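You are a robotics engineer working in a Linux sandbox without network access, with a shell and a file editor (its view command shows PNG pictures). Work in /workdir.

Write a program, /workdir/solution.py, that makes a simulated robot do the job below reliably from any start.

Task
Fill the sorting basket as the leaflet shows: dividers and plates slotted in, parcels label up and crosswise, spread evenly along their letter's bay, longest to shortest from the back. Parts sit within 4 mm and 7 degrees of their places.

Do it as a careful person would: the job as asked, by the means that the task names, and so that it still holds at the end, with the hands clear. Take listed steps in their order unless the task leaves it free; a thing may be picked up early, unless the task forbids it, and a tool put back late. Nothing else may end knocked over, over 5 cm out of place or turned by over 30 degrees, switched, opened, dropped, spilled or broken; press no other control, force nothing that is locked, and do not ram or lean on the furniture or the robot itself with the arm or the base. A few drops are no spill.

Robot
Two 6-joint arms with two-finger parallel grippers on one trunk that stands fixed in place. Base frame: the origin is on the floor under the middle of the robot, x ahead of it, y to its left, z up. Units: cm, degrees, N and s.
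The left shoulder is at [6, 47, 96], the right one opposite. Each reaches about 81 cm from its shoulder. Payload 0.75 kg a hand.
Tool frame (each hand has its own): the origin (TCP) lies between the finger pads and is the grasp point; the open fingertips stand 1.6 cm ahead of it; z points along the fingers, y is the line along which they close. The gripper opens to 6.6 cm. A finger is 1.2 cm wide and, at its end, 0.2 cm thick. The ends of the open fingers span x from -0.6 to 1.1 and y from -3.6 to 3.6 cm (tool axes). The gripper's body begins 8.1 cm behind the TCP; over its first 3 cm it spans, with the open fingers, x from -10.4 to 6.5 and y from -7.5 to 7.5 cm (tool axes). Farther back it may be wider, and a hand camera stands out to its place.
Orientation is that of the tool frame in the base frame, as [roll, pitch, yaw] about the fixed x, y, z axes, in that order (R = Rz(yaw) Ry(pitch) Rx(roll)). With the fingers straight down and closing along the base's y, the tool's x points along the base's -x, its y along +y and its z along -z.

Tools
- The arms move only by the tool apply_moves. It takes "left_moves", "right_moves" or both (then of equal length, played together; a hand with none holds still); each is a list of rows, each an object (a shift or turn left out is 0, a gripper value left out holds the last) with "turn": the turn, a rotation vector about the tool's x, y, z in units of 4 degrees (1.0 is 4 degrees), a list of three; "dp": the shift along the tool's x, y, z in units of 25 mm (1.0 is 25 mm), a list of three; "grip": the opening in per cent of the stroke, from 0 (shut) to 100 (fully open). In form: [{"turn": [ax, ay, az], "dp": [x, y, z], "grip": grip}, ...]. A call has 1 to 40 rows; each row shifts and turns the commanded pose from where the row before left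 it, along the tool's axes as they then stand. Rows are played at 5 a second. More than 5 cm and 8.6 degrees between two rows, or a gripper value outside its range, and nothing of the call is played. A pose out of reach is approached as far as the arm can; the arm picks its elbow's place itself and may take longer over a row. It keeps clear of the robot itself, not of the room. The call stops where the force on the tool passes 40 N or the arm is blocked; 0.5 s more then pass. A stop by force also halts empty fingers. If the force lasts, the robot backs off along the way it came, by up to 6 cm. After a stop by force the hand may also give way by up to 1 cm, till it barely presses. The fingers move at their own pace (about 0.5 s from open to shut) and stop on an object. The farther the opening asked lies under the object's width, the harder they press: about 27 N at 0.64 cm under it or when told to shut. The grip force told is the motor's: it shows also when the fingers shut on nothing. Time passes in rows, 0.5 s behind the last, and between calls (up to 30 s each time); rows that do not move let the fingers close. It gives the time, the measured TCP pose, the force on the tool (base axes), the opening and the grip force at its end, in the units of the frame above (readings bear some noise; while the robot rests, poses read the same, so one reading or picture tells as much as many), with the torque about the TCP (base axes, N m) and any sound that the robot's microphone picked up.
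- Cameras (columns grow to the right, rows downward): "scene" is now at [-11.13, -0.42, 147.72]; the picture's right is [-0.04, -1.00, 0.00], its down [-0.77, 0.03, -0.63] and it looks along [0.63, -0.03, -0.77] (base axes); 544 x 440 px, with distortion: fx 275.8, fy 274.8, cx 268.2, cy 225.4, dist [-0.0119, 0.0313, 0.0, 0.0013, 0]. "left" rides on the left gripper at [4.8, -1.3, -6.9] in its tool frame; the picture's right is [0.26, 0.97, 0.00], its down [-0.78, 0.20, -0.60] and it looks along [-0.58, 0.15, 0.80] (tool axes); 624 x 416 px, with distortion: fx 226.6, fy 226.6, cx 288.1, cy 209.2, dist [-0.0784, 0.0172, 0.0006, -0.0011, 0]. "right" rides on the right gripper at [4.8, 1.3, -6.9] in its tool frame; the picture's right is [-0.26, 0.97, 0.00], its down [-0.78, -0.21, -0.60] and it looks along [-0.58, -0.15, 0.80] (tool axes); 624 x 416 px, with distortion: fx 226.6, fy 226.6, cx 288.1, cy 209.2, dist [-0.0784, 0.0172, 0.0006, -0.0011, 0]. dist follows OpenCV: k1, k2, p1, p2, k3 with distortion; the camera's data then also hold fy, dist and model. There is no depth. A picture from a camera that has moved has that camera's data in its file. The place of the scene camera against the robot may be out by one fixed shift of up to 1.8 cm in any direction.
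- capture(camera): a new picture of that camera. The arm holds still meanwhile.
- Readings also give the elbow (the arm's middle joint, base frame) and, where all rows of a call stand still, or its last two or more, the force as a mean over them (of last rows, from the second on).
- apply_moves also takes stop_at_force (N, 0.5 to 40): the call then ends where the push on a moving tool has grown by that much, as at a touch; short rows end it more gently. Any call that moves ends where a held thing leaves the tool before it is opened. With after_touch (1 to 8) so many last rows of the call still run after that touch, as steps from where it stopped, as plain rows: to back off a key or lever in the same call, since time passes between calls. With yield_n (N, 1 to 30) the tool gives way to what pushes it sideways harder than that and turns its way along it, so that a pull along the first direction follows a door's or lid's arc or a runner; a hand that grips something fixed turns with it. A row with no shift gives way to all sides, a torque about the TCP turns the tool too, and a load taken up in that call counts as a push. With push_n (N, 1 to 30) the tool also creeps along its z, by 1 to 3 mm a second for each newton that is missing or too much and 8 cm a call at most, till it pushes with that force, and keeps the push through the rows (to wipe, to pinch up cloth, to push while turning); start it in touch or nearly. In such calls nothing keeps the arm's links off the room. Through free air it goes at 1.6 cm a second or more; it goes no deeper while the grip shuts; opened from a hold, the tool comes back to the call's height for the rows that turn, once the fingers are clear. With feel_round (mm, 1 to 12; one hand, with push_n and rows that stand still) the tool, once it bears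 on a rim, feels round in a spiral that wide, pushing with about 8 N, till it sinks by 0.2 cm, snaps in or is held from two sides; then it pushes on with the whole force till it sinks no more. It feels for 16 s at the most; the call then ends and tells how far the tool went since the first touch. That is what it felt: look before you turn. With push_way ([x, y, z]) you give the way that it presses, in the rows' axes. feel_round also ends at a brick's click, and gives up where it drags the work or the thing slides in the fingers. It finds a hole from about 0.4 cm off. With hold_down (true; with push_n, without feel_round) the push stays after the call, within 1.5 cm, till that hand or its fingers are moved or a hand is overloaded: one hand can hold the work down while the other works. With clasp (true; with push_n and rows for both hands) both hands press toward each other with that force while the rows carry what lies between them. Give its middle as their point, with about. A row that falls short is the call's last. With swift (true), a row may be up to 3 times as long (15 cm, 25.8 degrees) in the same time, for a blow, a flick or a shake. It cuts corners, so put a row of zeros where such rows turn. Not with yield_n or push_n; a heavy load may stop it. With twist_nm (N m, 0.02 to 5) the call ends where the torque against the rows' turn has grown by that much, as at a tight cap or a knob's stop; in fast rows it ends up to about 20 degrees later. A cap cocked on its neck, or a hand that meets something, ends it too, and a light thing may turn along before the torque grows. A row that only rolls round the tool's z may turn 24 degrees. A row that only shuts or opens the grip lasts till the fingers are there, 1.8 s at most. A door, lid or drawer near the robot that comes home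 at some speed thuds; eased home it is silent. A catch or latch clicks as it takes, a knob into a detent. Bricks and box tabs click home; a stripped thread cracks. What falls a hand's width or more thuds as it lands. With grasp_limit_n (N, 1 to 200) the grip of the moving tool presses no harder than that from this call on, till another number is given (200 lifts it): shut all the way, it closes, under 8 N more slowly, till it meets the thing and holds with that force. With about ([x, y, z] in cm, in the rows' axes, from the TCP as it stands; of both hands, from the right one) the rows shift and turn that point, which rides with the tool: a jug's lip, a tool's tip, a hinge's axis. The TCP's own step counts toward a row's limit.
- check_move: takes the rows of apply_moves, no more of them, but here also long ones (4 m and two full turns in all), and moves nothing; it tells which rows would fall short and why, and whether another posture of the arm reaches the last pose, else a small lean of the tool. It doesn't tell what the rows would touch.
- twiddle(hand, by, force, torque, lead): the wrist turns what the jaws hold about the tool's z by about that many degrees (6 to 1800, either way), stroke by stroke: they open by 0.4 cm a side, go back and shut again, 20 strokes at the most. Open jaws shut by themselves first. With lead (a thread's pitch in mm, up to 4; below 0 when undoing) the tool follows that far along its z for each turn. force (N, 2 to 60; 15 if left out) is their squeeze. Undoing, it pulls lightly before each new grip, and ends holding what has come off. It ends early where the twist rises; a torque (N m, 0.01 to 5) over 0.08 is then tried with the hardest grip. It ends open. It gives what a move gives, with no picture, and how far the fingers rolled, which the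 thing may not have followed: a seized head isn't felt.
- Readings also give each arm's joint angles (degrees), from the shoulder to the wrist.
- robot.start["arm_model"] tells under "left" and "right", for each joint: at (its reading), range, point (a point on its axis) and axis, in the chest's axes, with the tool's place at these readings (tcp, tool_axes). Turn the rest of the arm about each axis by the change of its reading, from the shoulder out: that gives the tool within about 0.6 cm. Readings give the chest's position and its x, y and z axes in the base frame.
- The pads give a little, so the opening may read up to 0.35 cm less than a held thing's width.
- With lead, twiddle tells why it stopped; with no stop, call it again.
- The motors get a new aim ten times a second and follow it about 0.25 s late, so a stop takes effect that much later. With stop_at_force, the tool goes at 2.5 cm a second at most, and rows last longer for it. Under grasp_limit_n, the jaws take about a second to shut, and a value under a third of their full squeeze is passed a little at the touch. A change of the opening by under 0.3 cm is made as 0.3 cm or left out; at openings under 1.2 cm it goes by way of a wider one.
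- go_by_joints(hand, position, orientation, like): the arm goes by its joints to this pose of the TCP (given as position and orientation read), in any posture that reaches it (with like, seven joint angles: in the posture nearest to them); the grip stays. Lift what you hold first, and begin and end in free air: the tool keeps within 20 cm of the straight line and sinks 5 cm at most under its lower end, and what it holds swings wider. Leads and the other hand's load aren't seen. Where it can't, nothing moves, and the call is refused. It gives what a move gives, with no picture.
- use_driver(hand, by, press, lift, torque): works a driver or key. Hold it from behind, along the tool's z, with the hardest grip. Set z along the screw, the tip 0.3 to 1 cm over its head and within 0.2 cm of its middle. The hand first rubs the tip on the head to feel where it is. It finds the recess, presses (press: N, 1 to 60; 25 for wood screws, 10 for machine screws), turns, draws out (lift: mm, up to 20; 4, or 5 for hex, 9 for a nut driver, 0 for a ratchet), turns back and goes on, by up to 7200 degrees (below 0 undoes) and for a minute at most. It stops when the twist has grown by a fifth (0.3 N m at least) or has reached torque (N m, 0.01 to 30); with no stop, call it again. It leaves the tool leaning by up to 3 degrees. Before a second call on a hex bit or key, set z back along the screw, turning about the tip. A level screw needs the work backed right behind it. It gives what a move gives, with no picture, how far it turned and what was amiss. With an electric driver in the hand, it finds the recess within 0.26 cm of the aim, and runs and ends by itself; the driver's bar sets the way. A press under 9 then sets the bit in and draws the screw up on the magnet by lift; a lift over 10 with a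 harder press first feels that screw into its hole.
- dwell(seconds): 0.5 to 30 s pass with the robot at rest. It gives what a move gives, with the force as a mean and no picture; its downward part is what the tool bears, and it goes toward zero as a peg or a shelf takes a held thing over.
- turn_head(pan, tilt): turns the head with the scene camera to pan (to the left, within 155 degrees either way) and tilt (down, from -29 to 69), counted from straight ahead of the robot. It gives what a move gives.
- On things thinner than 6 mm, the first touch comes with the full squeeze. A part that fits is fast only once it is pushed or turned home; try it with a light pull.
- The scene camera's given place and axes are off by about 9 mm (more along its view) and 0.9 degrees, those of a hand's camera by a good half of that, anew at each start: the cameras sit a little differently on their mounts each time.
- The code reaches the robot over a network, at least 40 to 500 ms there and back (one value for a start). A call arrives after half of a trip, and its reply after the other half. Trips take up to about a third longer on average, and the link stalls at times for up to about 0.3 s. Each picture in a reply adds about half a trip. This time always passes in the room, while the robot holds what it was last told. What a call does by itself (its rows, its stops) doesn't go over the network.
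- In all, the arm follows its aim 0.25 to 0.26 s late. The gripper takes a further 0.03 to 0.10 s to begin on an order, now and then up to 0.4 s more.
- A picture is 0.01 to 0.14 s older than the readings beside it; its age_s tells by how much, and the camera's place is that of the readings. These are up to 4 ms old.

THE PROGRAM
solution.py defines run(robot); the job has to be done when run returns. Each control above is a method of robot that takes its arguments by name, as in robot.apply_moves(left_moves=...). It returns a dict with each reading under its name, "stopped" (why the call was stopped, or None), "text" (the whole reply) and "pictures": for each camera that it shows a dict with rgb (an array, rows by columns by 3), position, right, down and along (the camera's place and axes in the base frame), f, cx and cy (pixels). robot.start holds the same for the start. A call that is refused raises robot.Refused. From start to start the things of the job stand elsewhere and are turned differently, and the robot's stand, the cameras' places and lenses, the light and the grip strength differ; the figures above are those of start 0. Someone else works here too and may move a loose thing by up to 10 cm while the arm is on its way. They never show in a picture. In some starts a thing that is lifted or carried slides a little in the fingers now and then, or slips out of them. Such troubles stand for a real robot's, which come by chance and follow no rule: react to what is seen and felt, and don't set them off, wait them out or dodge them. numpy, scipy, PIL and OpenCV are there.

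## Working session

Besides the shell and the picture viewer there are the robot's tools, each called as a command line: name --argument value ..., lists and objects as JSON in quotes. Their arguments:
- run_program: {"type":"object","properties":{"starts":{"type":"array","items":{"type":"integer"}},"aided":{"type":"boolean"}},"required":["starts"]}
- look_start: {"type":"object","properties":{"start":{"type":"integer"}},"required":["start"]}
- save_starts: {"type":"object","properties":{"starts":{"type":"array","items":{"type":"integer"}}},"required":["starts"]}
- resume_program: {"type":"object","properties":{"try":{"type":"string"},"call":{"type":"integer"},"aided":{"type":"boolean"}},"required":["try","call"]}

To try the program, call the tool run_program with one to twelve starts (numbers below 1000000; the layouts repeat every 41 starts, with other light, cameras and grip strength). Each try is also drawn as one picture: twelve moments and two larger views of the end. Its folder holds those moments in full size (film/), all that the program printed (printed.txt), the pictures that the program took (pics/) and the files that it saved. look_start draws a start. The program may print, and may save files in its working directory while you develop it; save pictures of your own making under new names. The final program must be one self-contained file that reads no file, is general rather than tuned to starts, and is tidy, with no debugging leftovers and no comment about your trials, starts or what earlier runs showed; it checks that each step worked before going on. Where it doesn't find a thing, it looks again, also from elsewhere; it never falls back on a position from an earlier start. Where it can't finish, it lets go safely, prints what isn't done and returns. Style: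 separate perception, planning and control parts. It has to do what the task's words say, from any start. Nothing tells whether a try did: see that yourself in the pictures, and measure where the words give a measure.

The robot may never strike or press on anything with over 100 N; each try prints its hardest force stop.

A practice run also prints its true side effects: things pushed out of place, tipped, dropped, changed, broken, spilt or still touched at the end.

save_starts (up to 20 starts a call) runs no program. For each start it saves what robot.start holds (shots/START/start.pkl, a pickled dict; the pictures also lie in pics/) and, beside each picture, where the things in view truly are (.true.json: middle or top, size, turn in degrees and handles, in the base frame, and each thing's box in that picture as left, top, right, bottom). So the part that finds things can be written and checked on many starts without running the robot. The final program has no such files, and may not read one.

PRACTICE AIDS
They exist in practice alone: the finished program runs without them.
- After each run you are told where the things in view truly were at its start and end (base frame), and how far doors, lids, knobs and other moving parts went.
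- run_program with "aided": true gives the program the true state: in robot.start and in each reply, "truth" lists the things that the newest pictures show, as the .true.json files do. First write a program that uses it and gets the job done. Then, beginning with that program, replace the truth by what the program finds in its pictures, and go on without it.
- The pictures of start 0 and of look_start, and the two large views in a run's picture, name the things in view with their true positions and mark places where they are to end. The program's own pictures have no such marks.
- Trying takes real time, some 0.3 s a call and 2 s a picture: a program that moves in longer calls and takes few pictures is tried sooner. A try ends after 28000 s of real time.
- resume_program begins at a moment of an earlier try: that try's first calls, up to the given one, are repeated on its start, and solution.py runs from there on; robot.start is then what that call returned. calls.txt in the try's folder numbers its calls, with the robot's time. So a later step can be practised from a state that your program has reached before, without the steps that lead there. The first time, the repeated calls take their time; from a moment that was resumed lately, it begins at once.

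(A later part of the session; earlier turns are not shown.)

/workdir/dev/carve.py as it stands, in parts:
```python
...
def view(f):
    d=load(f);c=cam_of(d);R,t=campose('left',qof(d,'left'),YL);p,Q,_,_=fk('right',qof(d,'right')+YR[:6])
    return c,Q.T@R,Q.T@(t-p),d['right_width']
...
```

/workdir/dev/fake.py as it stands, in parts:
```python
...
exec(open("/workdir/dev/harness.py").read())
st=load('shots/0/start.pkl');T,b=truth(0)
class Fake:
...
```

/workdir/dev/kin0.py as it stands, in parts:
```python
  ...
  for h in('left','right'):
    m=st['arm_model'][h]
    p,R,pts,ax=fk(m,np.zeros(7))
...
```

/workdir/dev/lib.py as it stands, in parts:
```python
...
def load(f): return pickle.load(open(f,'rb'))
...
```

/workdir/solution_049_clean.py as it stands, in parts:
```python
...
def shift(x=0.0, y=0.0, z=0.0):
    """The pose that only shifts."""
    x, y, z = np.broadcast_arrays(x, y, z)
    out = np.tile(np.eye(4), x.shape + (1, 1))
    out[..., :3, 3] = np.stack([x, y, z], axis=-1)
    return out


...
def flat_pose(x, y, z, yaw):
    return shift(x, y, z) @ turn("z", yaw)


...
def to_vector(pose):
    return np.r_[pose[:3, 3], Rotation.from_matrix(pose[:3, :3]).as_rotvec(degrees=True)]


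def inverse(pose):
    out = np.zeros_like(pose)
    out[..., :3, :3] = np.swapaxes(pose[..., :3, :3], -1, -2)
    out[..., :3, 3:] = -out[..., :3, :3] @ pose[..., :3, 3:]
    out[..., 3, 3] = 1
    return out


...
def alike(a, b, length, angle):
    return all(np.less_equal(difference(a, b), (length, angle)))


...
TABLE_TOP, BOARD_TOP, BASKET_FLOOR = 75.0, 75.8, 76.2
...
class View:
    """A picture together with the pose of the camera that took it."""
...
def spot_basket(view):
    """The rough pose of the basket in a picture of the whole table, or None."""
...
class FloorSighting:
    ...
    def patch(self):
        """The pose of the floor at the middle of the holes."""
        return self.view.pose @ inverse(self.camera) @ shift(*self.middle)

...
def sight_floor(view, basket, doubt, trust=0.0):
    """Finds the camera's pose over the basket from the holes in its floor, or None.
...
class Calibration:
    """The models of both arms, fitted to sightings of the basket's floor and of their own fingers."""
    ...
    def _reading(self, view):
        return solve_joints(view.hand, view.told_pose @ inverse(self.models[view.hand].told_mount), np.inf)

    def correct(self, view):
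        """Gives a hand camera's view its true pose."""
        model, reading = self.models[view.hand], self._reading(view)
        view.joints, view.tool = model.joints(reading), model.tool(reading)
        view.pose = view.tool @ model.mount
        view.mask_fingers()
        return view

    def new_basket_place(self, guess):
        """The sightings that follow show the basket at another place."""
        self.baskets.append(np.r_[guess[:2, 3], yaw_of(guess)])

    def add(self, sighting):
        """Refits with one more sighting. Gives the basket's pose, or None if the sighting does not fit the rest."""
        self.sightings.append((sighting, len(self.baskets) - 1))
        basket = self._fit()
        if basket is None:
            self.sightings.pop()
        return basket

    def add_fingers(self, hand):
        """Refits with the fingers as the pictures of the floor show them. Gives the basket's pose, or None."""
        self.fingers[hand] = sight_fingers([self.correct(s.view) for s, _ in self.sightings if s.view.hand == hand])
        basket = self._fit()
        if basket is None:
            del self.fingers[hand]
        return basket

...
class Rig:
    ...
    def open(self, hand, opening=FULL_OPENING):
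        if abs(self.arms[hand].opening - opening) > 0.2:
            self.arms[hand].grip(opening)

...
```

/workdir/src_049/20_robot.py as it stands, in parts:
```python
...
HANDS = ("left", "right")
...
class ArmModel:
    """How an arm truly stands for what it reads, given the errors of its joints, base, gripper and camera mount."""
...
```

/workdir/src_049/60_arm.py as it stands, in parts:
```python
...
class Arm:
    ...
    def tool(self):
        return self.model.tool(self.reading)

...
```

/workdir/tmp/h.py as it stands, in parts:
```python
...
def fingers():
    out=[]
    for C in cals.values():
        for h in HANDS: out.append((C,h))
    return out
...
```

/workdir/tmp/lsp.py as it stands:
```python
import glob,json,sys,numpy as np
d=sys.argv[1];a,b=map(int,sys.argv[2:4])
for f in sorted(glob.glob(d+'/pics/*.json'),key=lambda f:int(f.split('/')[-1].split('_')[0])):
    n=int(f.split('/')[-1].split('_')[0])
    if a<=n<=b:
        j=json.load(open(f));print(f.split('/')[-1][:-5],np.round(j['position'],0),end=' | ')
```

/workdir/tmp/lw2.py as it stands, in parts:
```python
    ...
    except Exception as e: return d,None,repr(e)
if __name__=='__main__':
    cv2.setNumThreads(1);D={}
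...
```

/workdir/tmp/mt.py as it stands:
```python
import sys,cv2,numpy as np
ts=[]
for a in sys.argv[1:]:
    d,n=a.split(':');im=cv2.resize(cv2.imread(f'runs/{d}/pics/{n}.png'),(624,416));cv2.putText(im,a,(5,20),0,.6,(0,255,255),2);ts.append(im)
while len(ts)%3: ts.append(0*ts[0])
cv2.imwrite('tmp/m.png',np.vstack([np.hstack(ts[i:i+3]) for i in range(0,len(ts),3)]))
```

```bash
cd /workdir && cat runs/053_start161/pics/005_left.json; echo; sed -n '/^class ArmModel/,/^def /p' src/20_robot.py; cat > tmp/rc.py <<'EOF'
from lib import *
import json
def pic(d,n):
    j=json.load(open(f'{d}/pics/{n}.json'));j['rgb']=cv2.imread(f'{d}/pics/{n}.png')[...,::-1].copy();return j
def names(d): return sorted([f.split('/')[-1][:-5] for f in glob.glob(d+'/pics/*.json')],key=lambda n:int(n.split('_')[0]))
S0=load('shots/0/start.pkl')
def replay(d,verbose=True,start=None):
    N=names(d)[3:];C=Calibration(start or S0)
    B=spot_basket(View(pic(d,'000_scene')));C.new_basket_place(B);good={'left':0,'right':0}
    if verbose: print('rough',to_vector(B))
    for n in N:
        h=n.split('_')[1]
        if h=='scene' or good[h]==7: break
        v=C.correct(View(pic(d,n),h,6.59));s=sight_floor(v,B,5.0 if good[h]<3 else 1.5)
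        b=C.add(s) if s and s.certain else None
        if b is not None: B=b;good[h]+=1
        if verbose: print(n,s and (s.holes,s.certain,s.level,to_vector(s.patch@shift(*-s.middle))),b is not None and to_vector(b)[[0,1,5]])
    if verbose:
        for h in HANDS: print(h,C.models[h].errors/ArmModel.DOUBT)
    ok=[]
    for h in 2*HANDS:
        b=C.add_fingers(h);ok.append(b is not None)
        if b is not None: B=b
        if verbose: print('fingers',h,b is not None and (to_vector(b)[[0,1,5]],len(C.fingers[h][1])))
    if verbose:
        for h in HANDS: print(h,C.models[h].errors/ArmModel.DOUBT)
    return C,B,ok
if __name__=='__main__': replay(sys.argv[1])
EOF
PYTHONPATH=dev:$PYTHONPATH python3 tmp/rc.py runs/053_start161
```

```text
{"position": [52.65, 10.43, 105.01], "right": [-0.7157, -0.6975, 0.0357], "down": [-0.6833, 0.7098, 0.1709], "along": [-0.1446, 0.0979, -0.9846], "f": 226.6, "cx": 288.1, "cy": 209.2, "fy": 226.6, "dist": [-0.0784, 0.0172, 0.0006, -0.0011, 0], "model": "radial", "age_s": 0.046}
class ArmModel:
    """How an arm truly stands for what it reads, given the errors of its joints, base, gripper and camera mount."""

    DOUBT = np.array([[2.0] * 6, [0.3] * 5 + [0.01], [0.15] * 3 + [0.5] * 3, [0.5, 0.5, 1.0] + [0.5] * 3])

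    def __init__(self, hand, told_mount, errors=np.zeros((4, 6))):
        self.hand, self.told_mount, self.errors = hand, told_mount, errors
        self.base = shift(*SHOULDER[hand]) @ from_vector(errors[1]) @ shift(*-SHOULDER[hand])
        self.gripper, self.mount = from_vector(errors[2]), told_mount @ from_vector(errors[3])

    def tool(self, reading):
        return self.base @ tool_pose(self.hand, reading + self.errors[0]) @ self.gripper

    def joints(self, reading):
        """The joint angles at which a faultless arm has its tool where this one has."""
        return reading + wrap(solve_joints(self.hand, self.tool(reading), np.inf) - reading)

    def reading(self, joints):
        tool = inverse(self.base) @ tool_pose(self.hand, joints) @ inverse(self.gripper)
        return joints + wrap(solve_joints(self.hand, tool, np.inf) - self.errors[0] - joints)


def joint_room(joints):
rough [56.29  4.76 76.2   0.    0.   -0.17]
005_left (964, np.True_, np.False_, array([56.25,  7.05, 74.51,  3.06, -1.28, -0.24])) [55.56  5.35  1.07]
009_left (834, np.True_, np.True_, array([56.23,  4.55, 76.64, -0.57, -1.35,  1.64])) [55.66  4.81  0.27]
013_left (893, np.True_, np.True_, array([55.62,  4.73, 76.26, -0.21, -0.28,  0.28])) [55.49  4.65 -0.91]
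015_left (858, np.True_, np.True_, array([55.49,  4.64, 76.18,  0.01, -0.05, -0.97])) [55.46  4.63 -0.95]
019_left (953, np.True_, np.True_, array([55.47,  4.6 , 76.22, -0.12,  0.05, -0.92])) [55.42  4.65 -1.  ]
021_left (996, np.True_, np.True_, array([55.42,  4.63, 76.22, -0.04,  0.  , -0.98])) [55.43  4.65 -0.96]
025_left (925, np.True_, np.True_, array([55.45,  4.69, 76.15,  0.16,  0.02, -0.97])) [55.38  4.64 -1.09]
030_right (912, np.True_, np.True_, array([56.83,  6.39, 76.46,  0.16, -0.83, -0.06])) [56.34  5.82  0.19]
034_right (882, np.True_, np.True_, array([56.25,  5.68, 76.18,  0.17,  0.  ,  0.44])) [56.13  5.54 -0.09]
037_right (766, np.True_, np.True_, array([55.97,  5.82, 76.3 ,  0.19,  0.01, -0.05])) [56.11  5.54 -0.11]
039_right (498, np.True_, np.True_, array([56.16,  5.49, 76.06, -0.17, -0.35, -0.19])) [56.08  5.53 -0.16]
042_right (972, np.True_, np.True_, array([56.1 ,  5.55, 76.23, -0.01, -0.08, -0.22])) [56.08  5.52 -0.17]
045_right (690, np.True_, np.True_, array([56.12,  5.52, 76.2 ,  0.02, -0.01, -0.22])) [56.06  5.5  -0.19]
047_right (738, np.True_, np.True_, array([56.07,  5.49, 76.18, -0.01,  0.08, -0.25])) [56.06  5.5  -0.2 ]
left [[-0.46  0.    0.05  1.86 -0.16 -0.7 ]
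 [ 0.02  0.19  0.09 -0.06 -0.46  0.  ]
 [ 0.19  0.02 -0.1  -0.26  0.28  0.18]
 [ 0.22 -0.28 -1.25  0.25  0.19  0.34]]
right [[-0.23 -0.23 -0.01  0.09  0.65 -0.13]
 [-0.02 -0.19 -0.02  0.18  1.36 -0.  ]
 [-0.18 -0.19 -0.11 -0.09  0.34 -0.03]
 [-0.45  0.82  0.26  0.23 -0.05 -0.03]]
fingers left (array([56.06,  5.49, -0.19]), 58)
fingers right (array([56.05,  5.49, -0.19]), 58)
fingers left (array([56.05,  5.49, -0.19]), 60)
fingers right (array([56.05,  5.49, -0.19]), 59)
left [[-0.45 -0.    0.06  1.86 -0.16 -0.79]
 [ 0.02  0.24  0.21 -0.03 -0.48  0.  ]
 [-0.58  0.11 -0.48 -0.3   0.43  0.2 ]
 [ 0.22 -0.6  -1.23  0.11  0.37 -0.06]]
right [[-0.23 -0.22 -0.02  0.09  0.66 -0.13]
 [-0.02 -0.24 -0.04  0.18  1.36 -0.  ]
 [-0.35  0.71 -0.06 -0.22  0.21 -0.03]
 [-0.72  0.87  0.25  0.33 -0.18 -0.11]]
```

save_starts --starts '[161]'

```text
shots/161: start.pkl, pics/000_scene.true.json, pics/000_right.true.json, pics/000_left.true.json
```

```bash
cd /workdir && cat > tmp/rc2.py <<'EOF'
from rc import *
d='runs/053_start161';S=load('shots/161/start.pkl')
print([to_vector(inverse(Calibration(S).models[h].told_mount)@Calibration(S0).models[h].told_mount) for h in HANDS]);print({k:S[k] for k in S if k not in('pictures','text','arm_model','truth')})
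C,B,ok=replay(d,False,S);print(to_vector(B),ok)
for s,_ in C.sightings: print(s.view.hand,C._reading(s.view))
B=flat_pose(44,8,BASKET_FLOOR,0)
for n in '116_left 118_left 121_left 123_left 128_right 130_right 133_right 167_left 169_left 171_left 186_left 190_right 192_left 211_left'.split():
    h=n.split('_')[1];v=C.correct(View(pic(d,n),h,6.59));s=sight_floor(v,B,11)
    print(n,C._reading(v),s and (s.holes,s.certain,s.level,to_vector(s.patch@shift(*-s.middle))))
EOF
PYTHONPATH=dev:tmp:$PYTHONPATH python3 tmp/rc2.py; d=053_start161; python3 tmp/mt.py $d:135_right $d:155_right $d:156_left $d:167_left $d:171_left $d:190_right $d:195_left $d:214_right $d:222_left
```

```text
[array([ 0.05,  0.12, -0.01, -0.09, -0.07,  0.09]), array([ 0.21, -0.03, -0.04, -0.15, -0.01,  0.09])]
{'stopped': None, 'time_s': 0.0, 'left_position': [27.11, 10.01, 105.61], 'left_orientation': [179.2, -0.5, 179.9], 'left_wrist_force': [0.4, 0.0, 0.3], 'left_torque': [0.0, 0.03, 0.05], 'left_width': 6.59, 'left_grip_force': 0.1, 'left_joint angles': [60.3, 13.8, 0.0, 72.6, 0.1, 94.5, 60.1], 'left_elbow': [12.39, 35.7, 123.7], 'right_position': [31.4, -16.17, 106.92], 'right_orientation': [-179.3, -0.5, -179.8], 'right_wrist_force': [-0.3, 0.7, -0.5], 'right_torque': [-0.02, -0.01, -0.01], 'right_width': 6.59, 'right_grip_force': 0.0, 'right_joint angles': [50.5, 8.5, 0.0, 77.5, 0.0, 94.9, 50.3], 'right_elbow': [12.6, -38.99, 124.77], 'chest position': [0.0, -0.01, 96.0], 'chest axes': [[1.0, -0.0002, 0.0], [0.0002, 1.0, 0.0], [0.0, 0.0, 1.0]], 'head pan, tilt': [3.3, 53.5]}
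[56.05  5.49 76.2   0.    0.   -0.2 ] [True, True, True, True]
left [ 36.16  28.57  71.09   7.51  54.47 153.08]
left [  41.38   38.66   53.32  -20.12   77.44 -106.68]
left [ 45.43  46.42  32.55  -8.09  74.48 165.  ]
left [27.65 47.29 36.6  14.18 96.3  29.12]
left [  47.4    11.84   97.83  -10.05   34.22 -154.85]
left [  41.82   28.45   72.28   -8.08   55.31 -164.16]
left [ 21.76  46.43  38.8   13.62  82.85 143.66]
right [ 44.08  42.51  46.8    3.02  63.9  163.46]
right [  48.81   47.04   36.49   -5.66   58.95 -157.81]
right [36.88 48.77 33.53  8.79 79.51 33.51]
right [ 67.52  42.9   44.85 -24.9   75.29 -18.16]
right [  58.2    13.     95.19  -33.4    41.68 -132.86]
right [48.28 19.24 88.29  5.32 32.93 68.98]
right [50.81 37.2  58.24  2.11 45.17 73.89]
116_left [ 46.08  33.07  75.38   3.95  58.72 133.04] (698, np.True_, np.True_, array([43.32,  3.41, 76.25, -0.22,  0.26, -0.46]))
118_left [50.33 34.32 72.54 -2.78 60.46 18.83] (835, np.True_, np.True_, array([43.34,  3.34, 76.26, -0.11,  0.29, -0.51]))
121_left [ 48.51  16.31 113.42 -37.38  22.99 164.17] (514, np.True_, np.True_, array([43.34,  3.43, 76.31, -0.16,  0.28, -0.49]))
123_left [ 61.1   37.09  77.07 -32.11  40.96 166.06] (908, np.True_, np.True_, array([43.34,  3.38, 76.25, -0.19,  0.14, -0.51]))
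128_right [  65.07   41.42   63.21  -26.76   62.05 -136.72] (830, np.True_, np.True_, array([43.36,  3.44, 76.21, -0.12,  0.1 , -0.51]))
130_right [ 61.28  58.74  30.21 -13.66  66.77 119.56] (768, np.True_, np.True_, array([43.36,  3.44, 76.23, -0.07,  0.14, -0.51]))
133_right [ 47.11  51.03  39.02  -3.04  88.29 -73.3 ] (803, np.True_, np.True_, array([43.32,  3.42, 76.25,  0.06,  0.19, -0.48]))
167_left [ 43.93  45.88  38.81   3.51 102.42  45.23] (727, np.True_, np.True_, array([43.07, 11.02, 76.22, -0.05,  0.04, -6.87]))
169_left [37.82 33.05 63.18  1.46 93.46 31.68] (736, np.True_, np.True_, array([43.08, 11.05, 76.22, -0.13,  0.21, -6.86]))
171_left [37.61 36.01 66.48  1.42 86.57 30.52] (705, np.True_, np.True_, array([43.11, 11.05, 76.22, -0.03,  0.06, -6.86]))
186_left [ 45.09  21.2   95.64  -4.68  49.25 165.37] (643, np.True_, np.True_, array([43.11, 11.03, 76.23, -0.  ,  0.13, -6.93]))
190_right [37.06 20.48 87.89 72.97 43.89 85.07] (601, np.True_, np.True_, array([43.18, 11.03, 76.3 ,  0.09, -0.02, -6.87]))
192_left [37.68 33.49 61.71  1.56 94.   31.03] (765, np.True_, np.True_, array([43.14, 11.02, 76.23, -0.11,  0.19, -6.92]))
211_left [ 45.38  21.32  95.63  -4.48  48.96 165.53] (655, np.True_, np.True_, array([43.18, 11.02, 76.24, -0.01,  0.26, -6.98]))
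```

View /workdir/tmp/m.png

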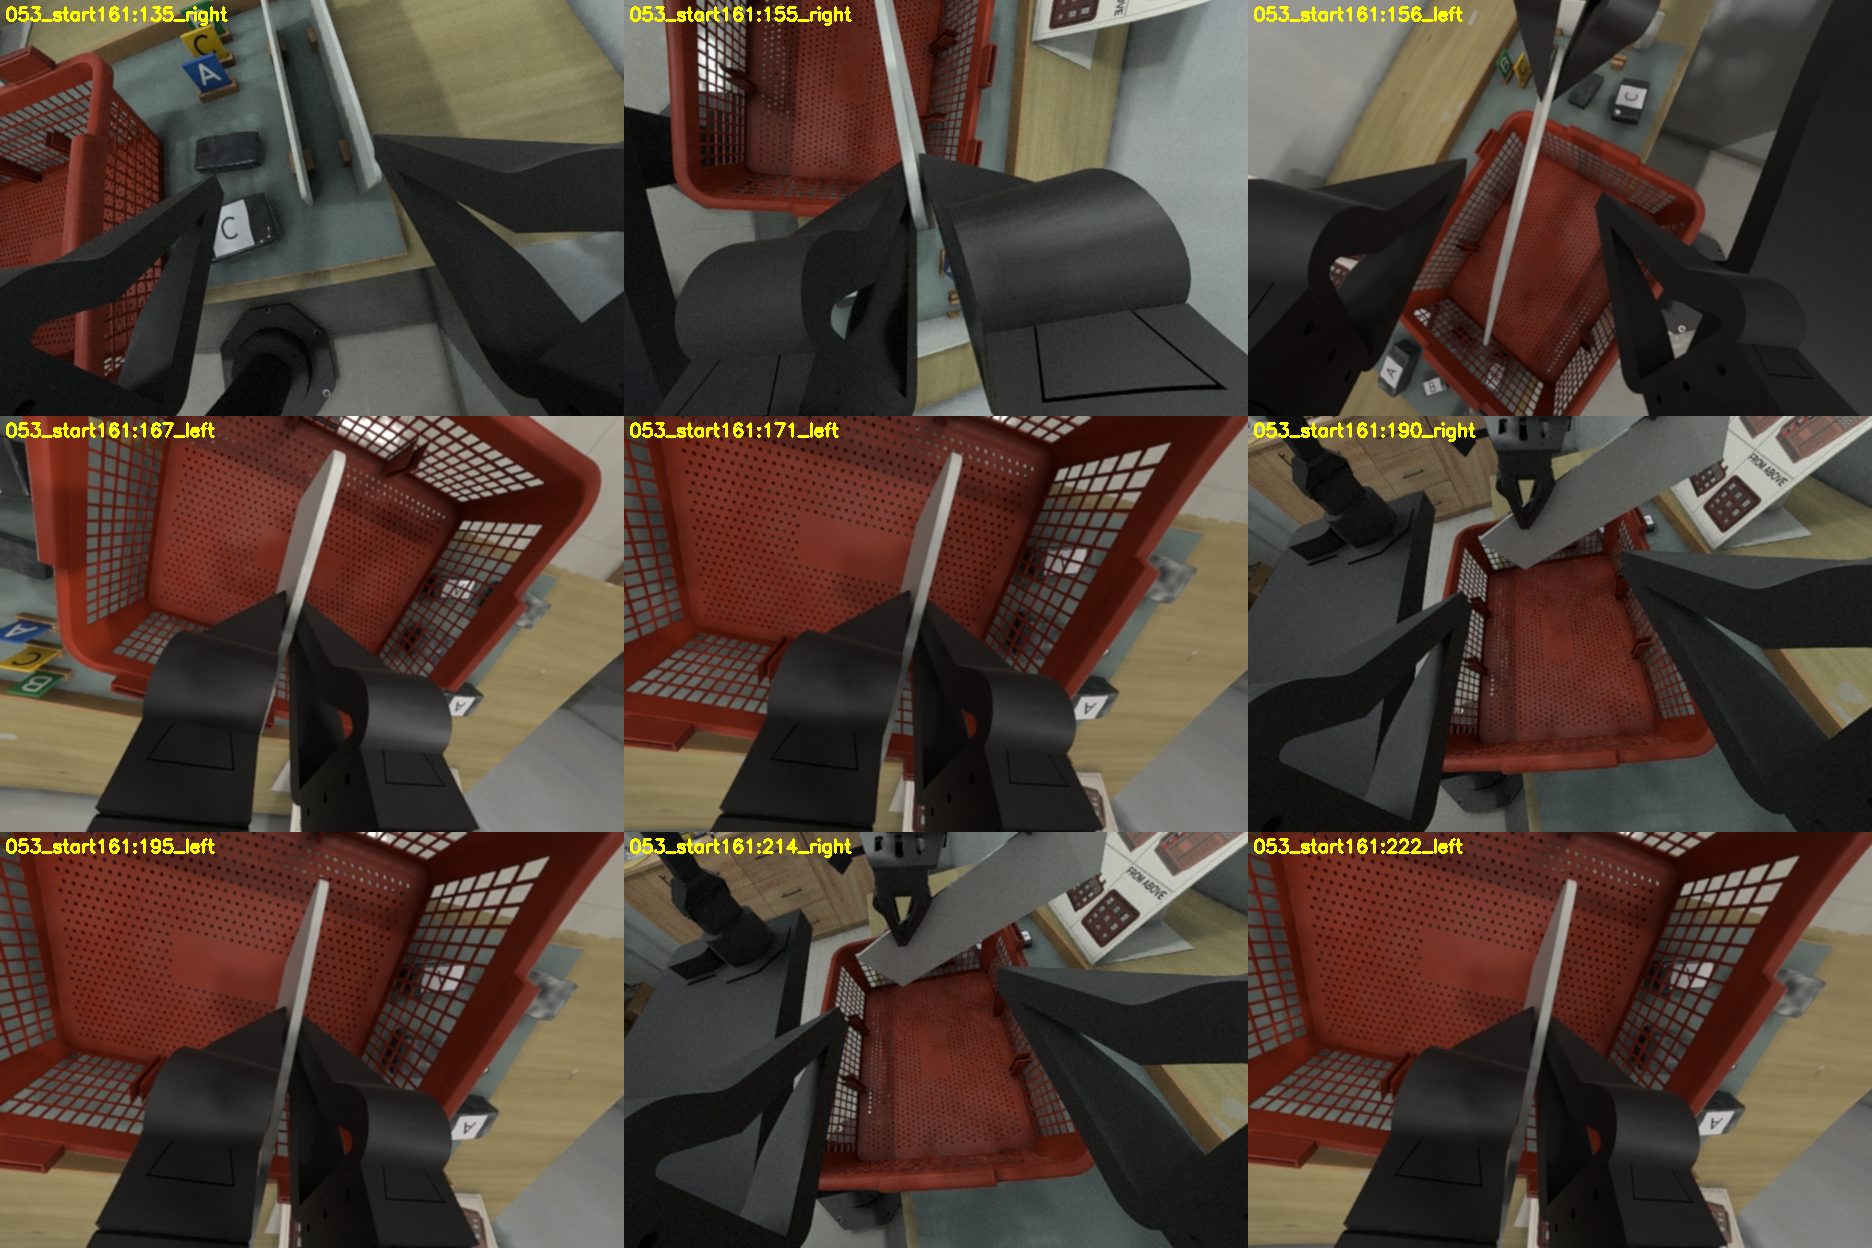

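```bash
cd /workdir && cat > tmp/rc3.py <<'EOF'
from rc import *
d='runs/053_start161';S=load('shots/161/start.pkl')
C,B,ok=replay(d,False,S);pickle.dump({h:(m.told_mount,m.errors) for h,m in C.models.items()},open('tmp/c161.pkl','wb'))
T={int(l.split()[0]):float(l.split()[1]) for l in open(d+'/calls.txt')}
B=flat_pose(43,11,BASKET_FLOOR,-7);last=None
for n in names(d):
    k,h=n.split('_')
    if int(k)<296: continue
    if h=='scene': print('S',end=' ');continue
    v=C.correct(View(pic(d,n),h,6.59));s=None
    if np.hypot(*(v.tool-B)[:2,3])<16: s=sight_floor(v,B,11)
    if s and s.certain and s.level:
        B=s.basket
        if last is None or not alike(B,last,.6,1.5): print('\nB',n,to_vector(B)[[0,1,5]].round(1),end=' ');last=B
    if v.tool[0,3]>58 and v.tool[1,3]>25: print(n,v.tool[:3,3].round(0).astype(int),end=' ')
EOF
PYTHONPATH=dev:tmp:$PYTHONPATH python3 tmp/rc3.py; cat src/60_arm.py | sed -n 50,191p
```

```text
S 
B 298_left [43.3 11.  -7.1] 
B 392_left [42.7 10.8 -6. ] S 
B 445_left [43.   4.1 -0.8] S 
B 722_right [43.5  4.3 -1. ] S 
B 832_right [44.1  4.5 -2.3] 
B 876_right [44.7  4.9 -3.3] S 
B 950_left [41.3  3.4 -0.3] S S 
B 1323_left [41.2  2.8 -0.6] S 
B 1378_left [39.3  1.6 -0.2] S 
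B 1461_left [43.1  3.7 -0.4] 1478_left [60 42 86] 1480_left [58 39 86] S 1488_left [58 42 86] S 1501_left [58 42 86] S 1514_left [59 42 86] S 1527_left [58 41 86] S 1595_left [67 33 85] S 1613_left [65 33 93] 1615_left [64 27 91] 1617_left [64 31 92] 1619_left [68 32 85] S 1636_left [65 33 93] 1638_left [64 27 92] 1640_left [64 30 92] 1642_left [67 32 85] S 1659_left [65 33 93] 1661_left [64 27 92] 1663_left [64 30 92] 1665_left [67 32 85] S 1682_left [65 33 93] 1684_left [64 26 92] 1686_left [64 30 92] 1688_left [67 32 85] S S 
B 1839_left [41.1  1.5  0.2] 1872_left [59 30 85] 2061_left [70 41 86] S 2080_left [68 43 93] 2082_left [68 37 92] 2084_left [66 40 92] 2086_left [68 43 93] 2088_left [68 37 92] 2090_left [66 40 92] S 
B 2129_left [42.7  3.5 -0.3] 2149_left [58 39 86] S 2162_left [59 41 86] 2217_left [65 31 93] 2219_left [66 37 91] 2221_left [64 34 91] 2224_left [69 41 85] S 2239_left [71 43 86] S 2260_left [68 44 92] 2262_left [67 50 90] 2264_left [66 47 89] 2266_left [69 41 84] S 2333_left [66 34 90] 2343_left [65 33 92] 2345_left [63 27 90] 2347_left [62 30 90] 2349_left [64 33 91] 2351_left [63 27 90] 2353_left [63 30 90] S 2365_left [66 35 90] 2375_left [65 33 92] 2377_left [63 27 90] 2379_left [63 30 90] 2381_left [65 32 91] 2383_left [63 27 90] 2385_left [63 30 90] S 2397_left [66 35 90] 
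B 2427_left [52.7  5.9  0.4] S 
B 2455_left [56.1  5.4  0.2] S 2471_left [65 33 90]         reply = robot.apply_moves(**{name: mine[first:first + 40] for name, mine in rows.items()}, **options)
        for arm, mine in commands.items():
            arm.read(reply)
            arm.command = arm.at_ease if reply["stopped"] else mine[-1]
        if reply["stopped"]:
            raise Trouble(f"a move was stopped: {reply['stopped']}")


class Arm:
    """Moves one arm to true tool poses, making up for its errors, sag and friction."""

    def __init__(self, robot, hand, calibration):
        self.robot, self.hand, self.calibration = robot, hand, calibration
        self.slack = Slack(hand)
        self.reading = self.opening = self.force = None
        self.read(robot.start)
        self.command = self.at_ease

    def read(self, reply):
        self.reading = solve_joints(self.hand, read_tool(reply, self.hand), np.inf)
        self.opening, self.force = reply[self.hand + "_width"], np.array(reply[self.hand + "_wrist_force"])

    @property
    def at_ease(self):
        """The command under which the arm stays where it is and presses on nothing."""
        return self.reading - self.slack.predict(self.reading)

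    @property
    def model(self):
        return self.calibration.models[self.hand]

    @property
    def joints(self):
        return self.model.joints(self.reading)

    @property
    def tool(self):
        return self.model.tool(self.reading)

    def rows(self, commands):
        poses = tool_pose(self.hand, np.vstack([self.command, commands]))
        stops = [poses[0], *np.concatenate([blend(a, b, 4.9, 8.5) for a, b in zip(poses, poses[1:])])]
        steps = [to_vector(inverse(a) @ b) for a, b in zip(stops, stops[1:])]
        return [{"dp": (step[:3] / 2.5).tolist(), "turn": (step[3:] / 4).tolist()} for step in steps]

    def commands_under_load(self, motions):
        """Commands that take the tool along with these motions of the room, keeping the lead that a load needs."""
        path = solve_joints(self.hand, motions @ self.tool)
        if np.isnan(path).any():
            raise Trouble(f"the {self.hand} arm cannot reach there")
        return self.command + self.model.reading(path) - self.reading

    def relax(self):
        play(self.robot, {self: [self.at_ease]})

    def follow(self, path, speed=4.0, free=True, **options):
        """Runs along a path of true joint angles at up to this many cm a row. In free air it learns its slack."""
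        start = self.reading
        path = np.vstack([start, self.model.reading(np.atleast_2d(path))])
        reach = np.r_[0, np.cumsum(np.linalg.norm(np.diff(path, axis=0) * JOINT_LEVER, axis=1) + 1e-9)]
        easing = [speed / 2] if reach[-1] > speed else []
        steps = easing + [speed] * int(np.ceil(max(reach[-1] / speed - 1, 0))) + easing + [speed / 4]
        stations = np.cumsum(steps) / sum(steps) * reach[-1]
        aims = np.column_stack([np.interp(stations, reach, column) for column in path.T])
        direction, reached, directions = np.zeros(6), start, []
        for aim in aims:
            moves = (abs(aim - reached) > 0.1) | ((aim - reached) * direction > 0)
            direction, reached = np.where(moves, np.sign(aim - reached), direction), np.where(moves, aim, reached)
            directions.append(direction)
        play(self.robot, {self: aims - self.slack.predict(aims, np.array(directions))}, **options)
        if free:
            lag = 1.3 if np.linalg.norm(self.force) > 10 else 3.0
            if not alike(*tool_pose(self.hand, np.array([self.reading, aims[-1]])), lag, 7):
                self.relax()
                raise Trouble(f"something is in the way of the {self.hand} arm")
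            last_stretch = aims[-1] - np.vstack([start, aims])[-4:][0]
            self.slack.learn(self.reading, direction * (last_stretch * direction > 0.7), self.reading - self.command)

    def through(self, poses, speed=2.0, **options):
        """Moves the tool through those of the poses that it can reach."""
        path = solve_joints(self.hand, np.asarray(poses))
        path = path[~np.isnan(path).any(axis=1)]
        if not len(path):
            raise Trouble(f"the {self.hand} arm cannot reach there")
        self.follow(path, speed, **options)

    def line(self, goal, speed=2.0, **options):
        self.through(blend(self.tool, goal), speed, **options)

    def sinks(self, poses, lag):
        """Takes the tool slowly down through poses. Tells whether it ends less than the lag over the last of them."""
        self.through([*blend(self.tool, poses[0]), *poses[1:]], 0.75, free=False)
        return (self.tool - poses[-1])[2, 3] < lag

    def draw_up(self, height):
        """Raises the tool in short steps. At a jam it gives way sideways and pulls harder. Tells whether it got up."""
        start, jams = self.tool, 0
        while (risen := (self.tool - start)[2, 3]) < height and jams < 3:
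            self.line(shift(z=risen + 1.3 + 0.6 * jams) @ start, 0.9, free=False)
            if (self.tool - start)[2, 3] < risen + 0.4:
                start, jams = shift(*0.03 * self.force[:2].clip(-12, 12)) @ start, jams + 1
                self.relax()
        return jams < 3

    def settle(self, goal, tolerance, point=(0, 0, 0), tries=8, free=True):
        """Corrects the pose until a point of the tool is within the tolerances (x, y, z and the turns about them).

        Every command lands with some scatter, so only the joints that are worth it are moved.
        """
        def error(reading):
            tool = self.model.tool(reading)
            place = apply(goal, [point])[0] - apply(tool, [point])[0]
            return np.r_[place, to_vector(goal @ inverse(tool))[3:]] / tolerance

        choices = [np.array(choice, bool) for choice in itertools.product((0, 1), repeat=6)][1:]
        for _ in range(tries):
            wrong = error(self.reading)
            if max(np.hypot(*wrong[:2]), *abs(wrong[2:])) < 1:
                return
            effect = np.column_stack([(wrong - error(self.reading + 0.1 * axis)) / 0.1 for axis in np.eye(6)])
            scatter = ((effect * Slack.SCATTER) ** 2).sum(axis=0)
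            steps = np.zeros((len(choices), 6))
            for step, choice in zip(steps, choices):
                part = effect[:, choice]
                step[choice] = np.linalg.solve(part.T @ part + 0.1 * np.eye(choice.sum()), part.T @ wrong)
            step = steps[np.argmin(((steps @ effect.T - wrong) ** 2).sum(axis=1) + 0.5 * (steps != 0) @ scatter)]
            before, direction = self.reading, np.sign(step)
            play(self.robot, {self: [before + step - self.slack.predict(before, direction)]})
            if free:
                self.slack.learn(self.reading, direction, self.reading - self.command)

    def grip(self, opening, limit=200.0):
        """Opens or shuts the fingers, pressing with no more than the limit. If a stop halts them, they start again."""
        row = {"grip": float(np.clip(100 * opening / FULL_OPENING, 0, 100))}
        for _ in range(3):
            reply = self.robot.apply_moves(**{self.hand + "_moves": [row]}, grasp_limit_n=limit)
            self.read(reply)
            if not reply["stopped"]:
                return
            self.command = self.at_ease
```

```bash
cd /workdir && d=053_start161; python3 tmp/mt.py $d:1478_left $d:1488_left $d:1527_left $d:1595_left $d:1619_left $d:2061_left; sed -n 1,50p src/60_arm.py; python3 tmp/lsp.py runs/$d 1470 1640; echo; sed -n '1440,1470p' runs/$d/calls.txt | tr '\n' ';'
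```

```text
# ======================================================================================================================
# Control: one arm
# ======================================================================================================================

class Slack:
    """Learns how far each joint rests from its command: it sags under weight and trails by its friction."""

    # For each joint: a constant part, a part for each kg cm of weight, the trail, and the trail for each kg cm.
    TYPICAL = np.array([(0, 0, 0.12, 0), (0, 0.0095, 0.1, 0.006), (0, 0.009, 0.4, 0), (0, 0.04, 0.2, 0),
                        (0, 0.03, 0.2, 0), (0, 0, 0.2, 0)])
    SPREAD = np.array([(0.05, 0, 0.1, 0), (0.2, 0.002, 0.2, 0.002), (0.2, 0.004, 0.2, 0.002), (0.1, 0.02, 0.1, 0.01),
                       (0.15, 0.02, 0.1, 0.01), (0.05, 0, 0.1, 0)])
    SCATTER = np.array([0.13, 0.2, 0.3, 0.2, 0.22, 0.22])

    def __init__(self, hand):
        self.hand = hand
        self.weights, self.doubt = self.TYPICAL.copy(), None
        self.distrust()

    def distrust(self):
        """Makes it as quick to learn as at first."""
        self.doubt = np.array([np.diag(row ** 2) for row in self.SPREAD])

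    def _terms(self, joints, direction):
        moment = gravity_moments(self.hand, joints)
        return np.stack([np.ones_like(moment), moment, -direction + 0 * moment, -direction * abs(moment)], axis=-1)

    def predict(self, joints, direction=0.0):
        """Reading minus command, for joints that move in these directions; 0 stands for a joint that stays."""
        return (self._terms(joints, direction) * self.weights).sum(axis=-1)

    def learn(self, joints, direction, seen):
        scatter = self.SCATTER.copy()
        scatter[1:3] *= max(72 / (joints[2] - 11), 1.0)  # shoulder and elbow land less surely in a stretched arm
        for joint, terms in enumerate(self._terms(joints, direction)):
            if direction[joint]:
                self.doubt[joint, 0, 0] += 0.02 ** 2
                spread = self.doubt[joint] @ terms
                gain = spread / (terms @ spread + scatter[joint] ** 2)
                self.weights[joint] += gain * np.clip(seen[joint] - terms @ self.weights[joint], -0.8, 0.8)
                self.doubt[joint] -= np.outer(gain, spread)


def play(robot, commands, **options):
    """Plays joint commands as rows, given for one arm or for both."""
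    rows = {arm.hand + "_moves": arm.rows(mine) for arm, mine in commands.items()}
    count = max(map(len, rows.values()))
    rows = {name: mine + [{"dp": [0, 0, 0]}] * (count - len(mine)) for name, mine in rows.items()}
    for first in range(0, count, 40):
        reply = robot.apply_moves(**{name: mine[first:first + 40] for name, mine in rows.items()}, **options)
1470_right [43. -6. 96.] | 1473_right [43. 10. 98.] | 1475_right [48. -3. 98.] | 1478_left [58. 46. 93.] | 1480_left [56. 44. 93.] | 1484_scene [-12.   1. 147.] | 1486_left [43.  4. 97.] | 1488_left [56. 46. 93.] | 1497_scene [-12.   1. 147.] | 1499_left [43.  4. 97.] | 1501_left [56. 46. 93.] | 1510_scene [-12.   1. 147.] | 1512_left [43.  4. 97.] | 1514_left [56. 46. 93.] | 1523_scene [-12.   1. 147.] | 1525_left [43.  4. 97.] | 1527_left [56. 45. 93.] | 1536_scene [-12.   1. 147.] | 1538_left [43.  4. 97.] | 1541_right [ 50. -19.  97.] | 1552_right [ 49. -12. 103.] | 1553_left [ 35.   6. 112.] | 1557_right [ 41.  -7. 103.] | 1558_left [ 40.  15. 103.] | 1573_left [42. 19. 98.] | 1575_left [43. 20. 98.] | 1580_left [44. 19. 88.] | 1593_left [43. 18. 99.] | 1595_left [60. 32. 90.] | 1609_scene [-12.   1. 147.] | 1611_left [43.  4. 97.] | 1613_left [ 68.  32. 100.] | 1615_left [62. 20. 96.] | 1617_left [56. 31. 96.] | 1619_left [61. 32. 90.] | 1632_scene [-12.   1. 147.] | 1634_left [43.  4. 97.] | 1636_left [ 68.  32. 101.] | 1638_left [62. 20. 97.] | 1640_left [56. 31. 97.] | 
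1440 2287.0 s apply_moves;1441 2291.1 s apply_moves;1442 2291.1 s capture;1443 2295.7 s apply_moves;1444 2295.8 s capture;1445 2303.2 s apply_moves;1446 2303.3 s capture;1447 2305.1 s apply_moves;1448 2305.9 s apply_moves;1449 2306.7 s apply_moves;1450 2307.6 s apply_moves;1451 2309.4 s apply_moves;1452 2310.2 s apply_moves;1453 2312.6 s apply_moves;1454 2316.6 s apply_moves;1455 2316.7 s capture;1456 2321.3 s apply_moves;1457 2321.4 s capture;1458 2329.0 s apply_moves;1459 2329.1 s capture;1460 2330.7 s apply_moves;1461 2331.5 s apply_moves;1462 2332.4 s apply_moves;1463 2333.2 s apply_moves;1464 2335.0 s apply_moves;1465 2335.8 s apply_moves;1466 2338.2 s apply_moves;1467 2342.3 s apply_moves;1468 2342.4 s capture;1469 2347.0 s apply_moves;1470 2347.1 s capture;
```

View /workdir/tmp/m.png

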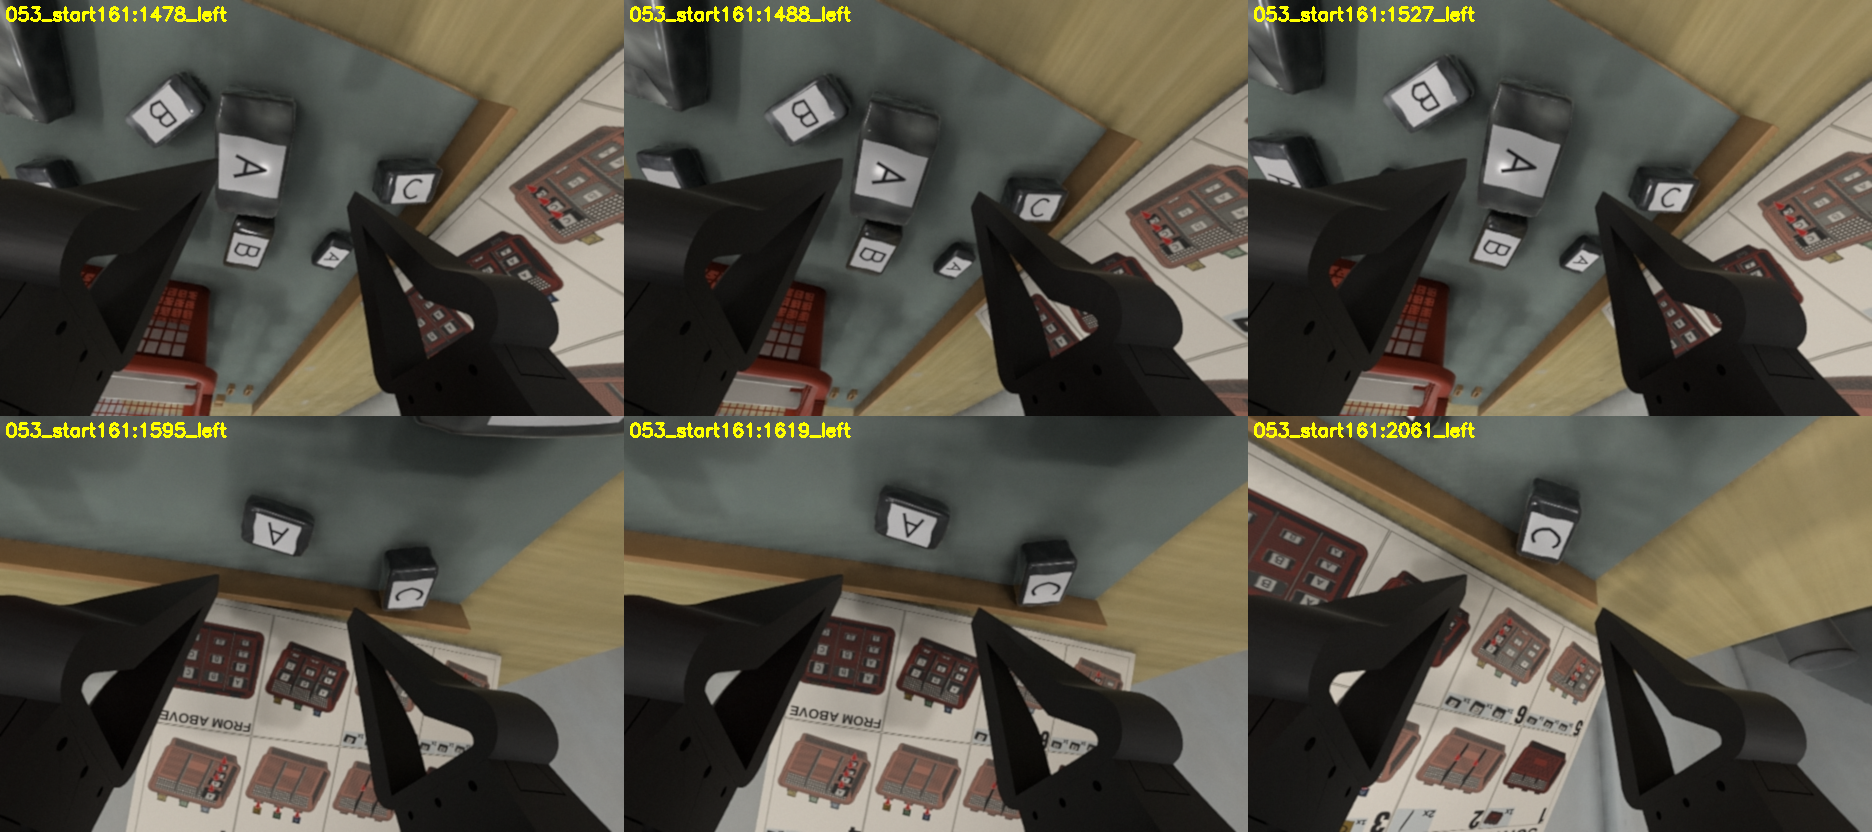

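```bash
cd /workdir; grep -l go_by_joints -r dev tmp src runs/0[0-1]*/solution.py 2>/dev/null | head; cat src/62_rig.py; sed -n '/^def refit_held_divider/,/^def /p' src/44_parts.py; cat dev/mk.sh; sed -n '/^def read_tool/,/^class/p' src/20_robot.py
```

```text
dev/base.py
dev/e6.py
runs/005_start31/solution.py
runs/006_start31/solution.py
runs/007_start31/solution.py
runs/008_start31/solution.py
runs/009_start31/solution.py
runs/010_start31/solution.py
# ======================================================================================================================
# Control: both arms in the known world
# ======================================================================================================================

@dataclass
class Held:
    part: Part
    grip: np.ndarray  # the tool's pose in the part's frame
    width: float
    origin: np.ndarray  # the pose from which the part was taken

    def __post_init__(self):
        self.first_grip = self.grip

    def fits(self, opening):
        """Whether the fingers stand as far apart as they do on the part, be it squared up or askew."""
        thickness = self.part.size[np.argmax(abs(self.grip[:3, 1]))]
        return max(thickness - 0.45, 0.1) < opening < self.width + 0.25

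    @property
    def pivots(self):
        """Whether this is a plate that is held by its edges, so that its slot can swing it upright."""
        return self.part.kind == "plate" and self.width > 1

    @property
    def final_grip(self):
        """The grip once the part is in place: a slot swings a plate back a little between the fingers."""
        give = 10.0 if self.pivots else 3.0 if self.part.kind == "plate" else 0.0
        swing = to_vector(inverse(self.grip) @ self.first_grip)[4]
        return self.grip @ shift(*PAD) @ turn("y", np.clip(swing, -give, give)) @ shift(*-PAD)


class Rig:
    """Takes the hands where they are wanted, one at a time, with the other arm out of the way."""

    PARKING = {hand: solve_joints(hand, shift(31, 46 * SIDE[hand], 108) @ turn("y", 180)) for hand in HANDS}

    def __init__(self, robot):
        self.robot = robot
        self.calibration = Calibration(robot.start)
        self.arms = {hand: Arm(robot, hand, self.calibration) for hand in HANDS}
        self.held = dict.fromkeys(HANDS)
        self.world = None

    def holder(self):
        return next((hand for hand in HANDS if self.held[hand]), None)

    def points(self, hand):
        """Points on the gripper and on what it holds, in the tool frame."""
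        points, held = gripper_points(hand, self.arms[hand].opening), self.held[hand]
        return np.vstack([points, held_points(held.part, held.grip)]) if held else points

    def obstacles(self, hand):
        obstacles, rival = Obstacles(self.world), other(hand)
        arm, held = self.arms[rival], self.held[rival]
        if not self.parked(rival):
            to_tool = inverse(arm.tool)
            obstacles.airborne.append(lambda p: gripper_distance(rival, apply(to_tool, p), arm.opening, arm.opening))
            if held:
                half = held.part.size / 2
                obstacles.airborne.append(lambda p: box_distance(apply(held.grip @ to_tool, p), -half, half))
        return obstacles

    def parked(self, hand):
        return travel(self.arms[hand].joints, self.PARKING[hand]) < 9

    def speed(self, hand):
        return 3.0 if self.held[hand] else 4.5

    def route(self, hand, joints):
        arm = self.arms[hand]
        arm.follow(plan_route(self.obstacles(hand), hand, arm.joints, joints, self.points(hand)), self.speed(hand))

    def park(self, *hands):
        for hand in sorted(hands, key=lambda hand: -self.arms[hand].tool[2, 3]):
            if not self.parked(hand):
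                self.route(hand, self.PARKING[hand])

    def go(self, hand, tool):
        self.park(other(hand))
        self.route(hand, solve_joints(hand, tool))

    def open(self, hand, opening=FULL_OPENING):
        if abs(self.arms[hand].opening - opening) > 0.2:
            self.arms[hand].grip(opening)

    def viewpoints(self, hand, target, distances, lowest=0.0):
        obstacles = self.obstacles(hand) if self.held[other(hand)] else Obstacles(self.world)
        return find_viewpoints(obstacles, hand, self.arms[hand].model.mount, np.asarray(target, float), distances,
                               self.points(hand), lowest)

    def go_to_view(self, hand, viewpoints, costs):
        """Goes to the cheapest viewpoint to which the arm has a route. Tells whether there is one."""
        arm = self.arms[hand]
        for best in np.argsort(costs + 0.02 * travel(viewpoints.joints, arm.joints))[:min(np.isfinite(costs).sum(), 4)]:
            if not self.held[other(hand)]:
                self.park(other(hand))
            try:
                route = plan_route(self.obstacles(hand), hand, arm.joints, viewpoints.joints[best], self.points(hand))
            except Trouble:
                continue
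            arm.follow(route, self.speed(hand))
            return True
        return False


def refit_held_divider(view, divider, pose, tool):
    """The pose of a divider that the other hand holds, or None. It may lie anyhow in the plane between the fingers."""
    bright, by_fingers = tints(view)[..., 2], apply(tool, np.column_stack(grid((-3, -2, 2, 3), (0,), range(4))))
    as_bright = ramp(bright - np.percentile(sample(bright, view.project(by_fingers)), 70), -0.65, -0.25)
    along, swing = grid(range(-10, 11, 2), range(-45, 46, 15))
    starts = tool @ turn("y", swing) @ inverse(tool) @ pose @ shift(along)
    rough = best_divider(voters([view], divider, as_bright), divider, starts, (1.0, 0, 0.6, 0, 4, 0))
    evidence, doubt = as_bright * likeness(view, divider), (0.6, 0.03, 0.6, 0.3, 3.0, 0.3)
    fits = [fit_outline([view], [evidence], shape_of(divider), start, doubt, (0.9, 0.9, 0.6, 0.45, 0.45), start, 120)
            for start in rough @ FLIPS[::2]]
    best = max(fits, key=lambda fit: fit.score + 0.02 * fit.pose[:3, 2] @ pose[:3, 2])
    return best.pose if best.score > 0.5 and best.seen > 0.5 else None


def refit_held_plate(view, plate, pose, tool, opening, lowest):
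#!/bin/bash
cd /workdir; cat src/*.py dev/harness.py dev/aid.py dev/hooks.py dev/$1.py > solution.py; python3 -m py_compile solution.py
def read_tool(reply, hand):
    """The tool pose as the robot reads it."""
    rotation = Rotation.from_euler("xyz", reply[hand + "_orientation"], degrees=True)
    return make_pose(rotation.as_matrix(), reply[hand + "_position"])


def link_frames(hand, joints):
    """The frames of the six links, each with its origin on its joint."""
    q, sign = np.moveaxis(np.asarray(joints, float), -1, 0), -SIDE[hand]
    steps = (shift(*SHOULDER[hand]) @ turn("z", sign * q[0]), turn("y", q[1]),
             shift(ELBOW_OFFSET, 0, UPPER_ARM) @ turn("y", q[2]), shift(z=FOREARM) @ turn("z", sign * q[3]),
             turn("y", q[4]), turn("z", sign * q[5]))
    return list(itertools.accumulate(steps, np.matmul))


def tool_pose(hand, joints):
    return link_frames(hand, joints)[-1] @ shift(z=WRIST_TO_TCP)


def solve_joints(hand, tool, excess=0.001):
    """The joint angles for a tool pose, with the elbow up; not a number where it is out of reach by the excess."""
    wrist = tool[..., :3, 3] - WRIST_TO_TCP * tool[..., :3, 2] - SHOULDER[hand]
    upper, bend = np.hypot(ELBOW_OFFSET, UPPER_ARM), np.arctan2(ELBOW_OFFSET, UPPER_ARM)
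    cosine = ((wrist ** 2).sum(axis=-1) - upper ** 2 - FOREARM ** 2) / (2 * upper * FOREARM)
    elbow = np.arccos(np.where(abs(cosine) < 1 + excess, np.clip(cosine, -1, 1), np.nan))
    waist = np.arctan2(wrist[..., 1], wrist[..., 0])
    shoulder = (np.arctan2(np.hypot(wrist[..., 0], wrist[..., 1]), wrist[..., 2]) - bend
                - np.arctan2(FOREARM * np.sin(elbow), upper + FOREARM * np.cos(elbow)))
    rest = inverse(turn("z", np.degrees(waist)) @ turn("y", np.degrees(shoulder + elbow + bend))) @ tool
    sign = -SIDE[hand]
    return np.degrees(np.stack([sign * waist, shoulder, elbow + bend,
                                sign * np.arctan2(rest[..., 1, 2], rest[..., 0, 2]),
                                np.arccos(np.clip(rest[..., 2, 2], -1, 1)),
                                sign * np.arctan2(rest[..., 2, 1], -rest[..., 2, 0])], axis=-1))


class ArmModel:
```

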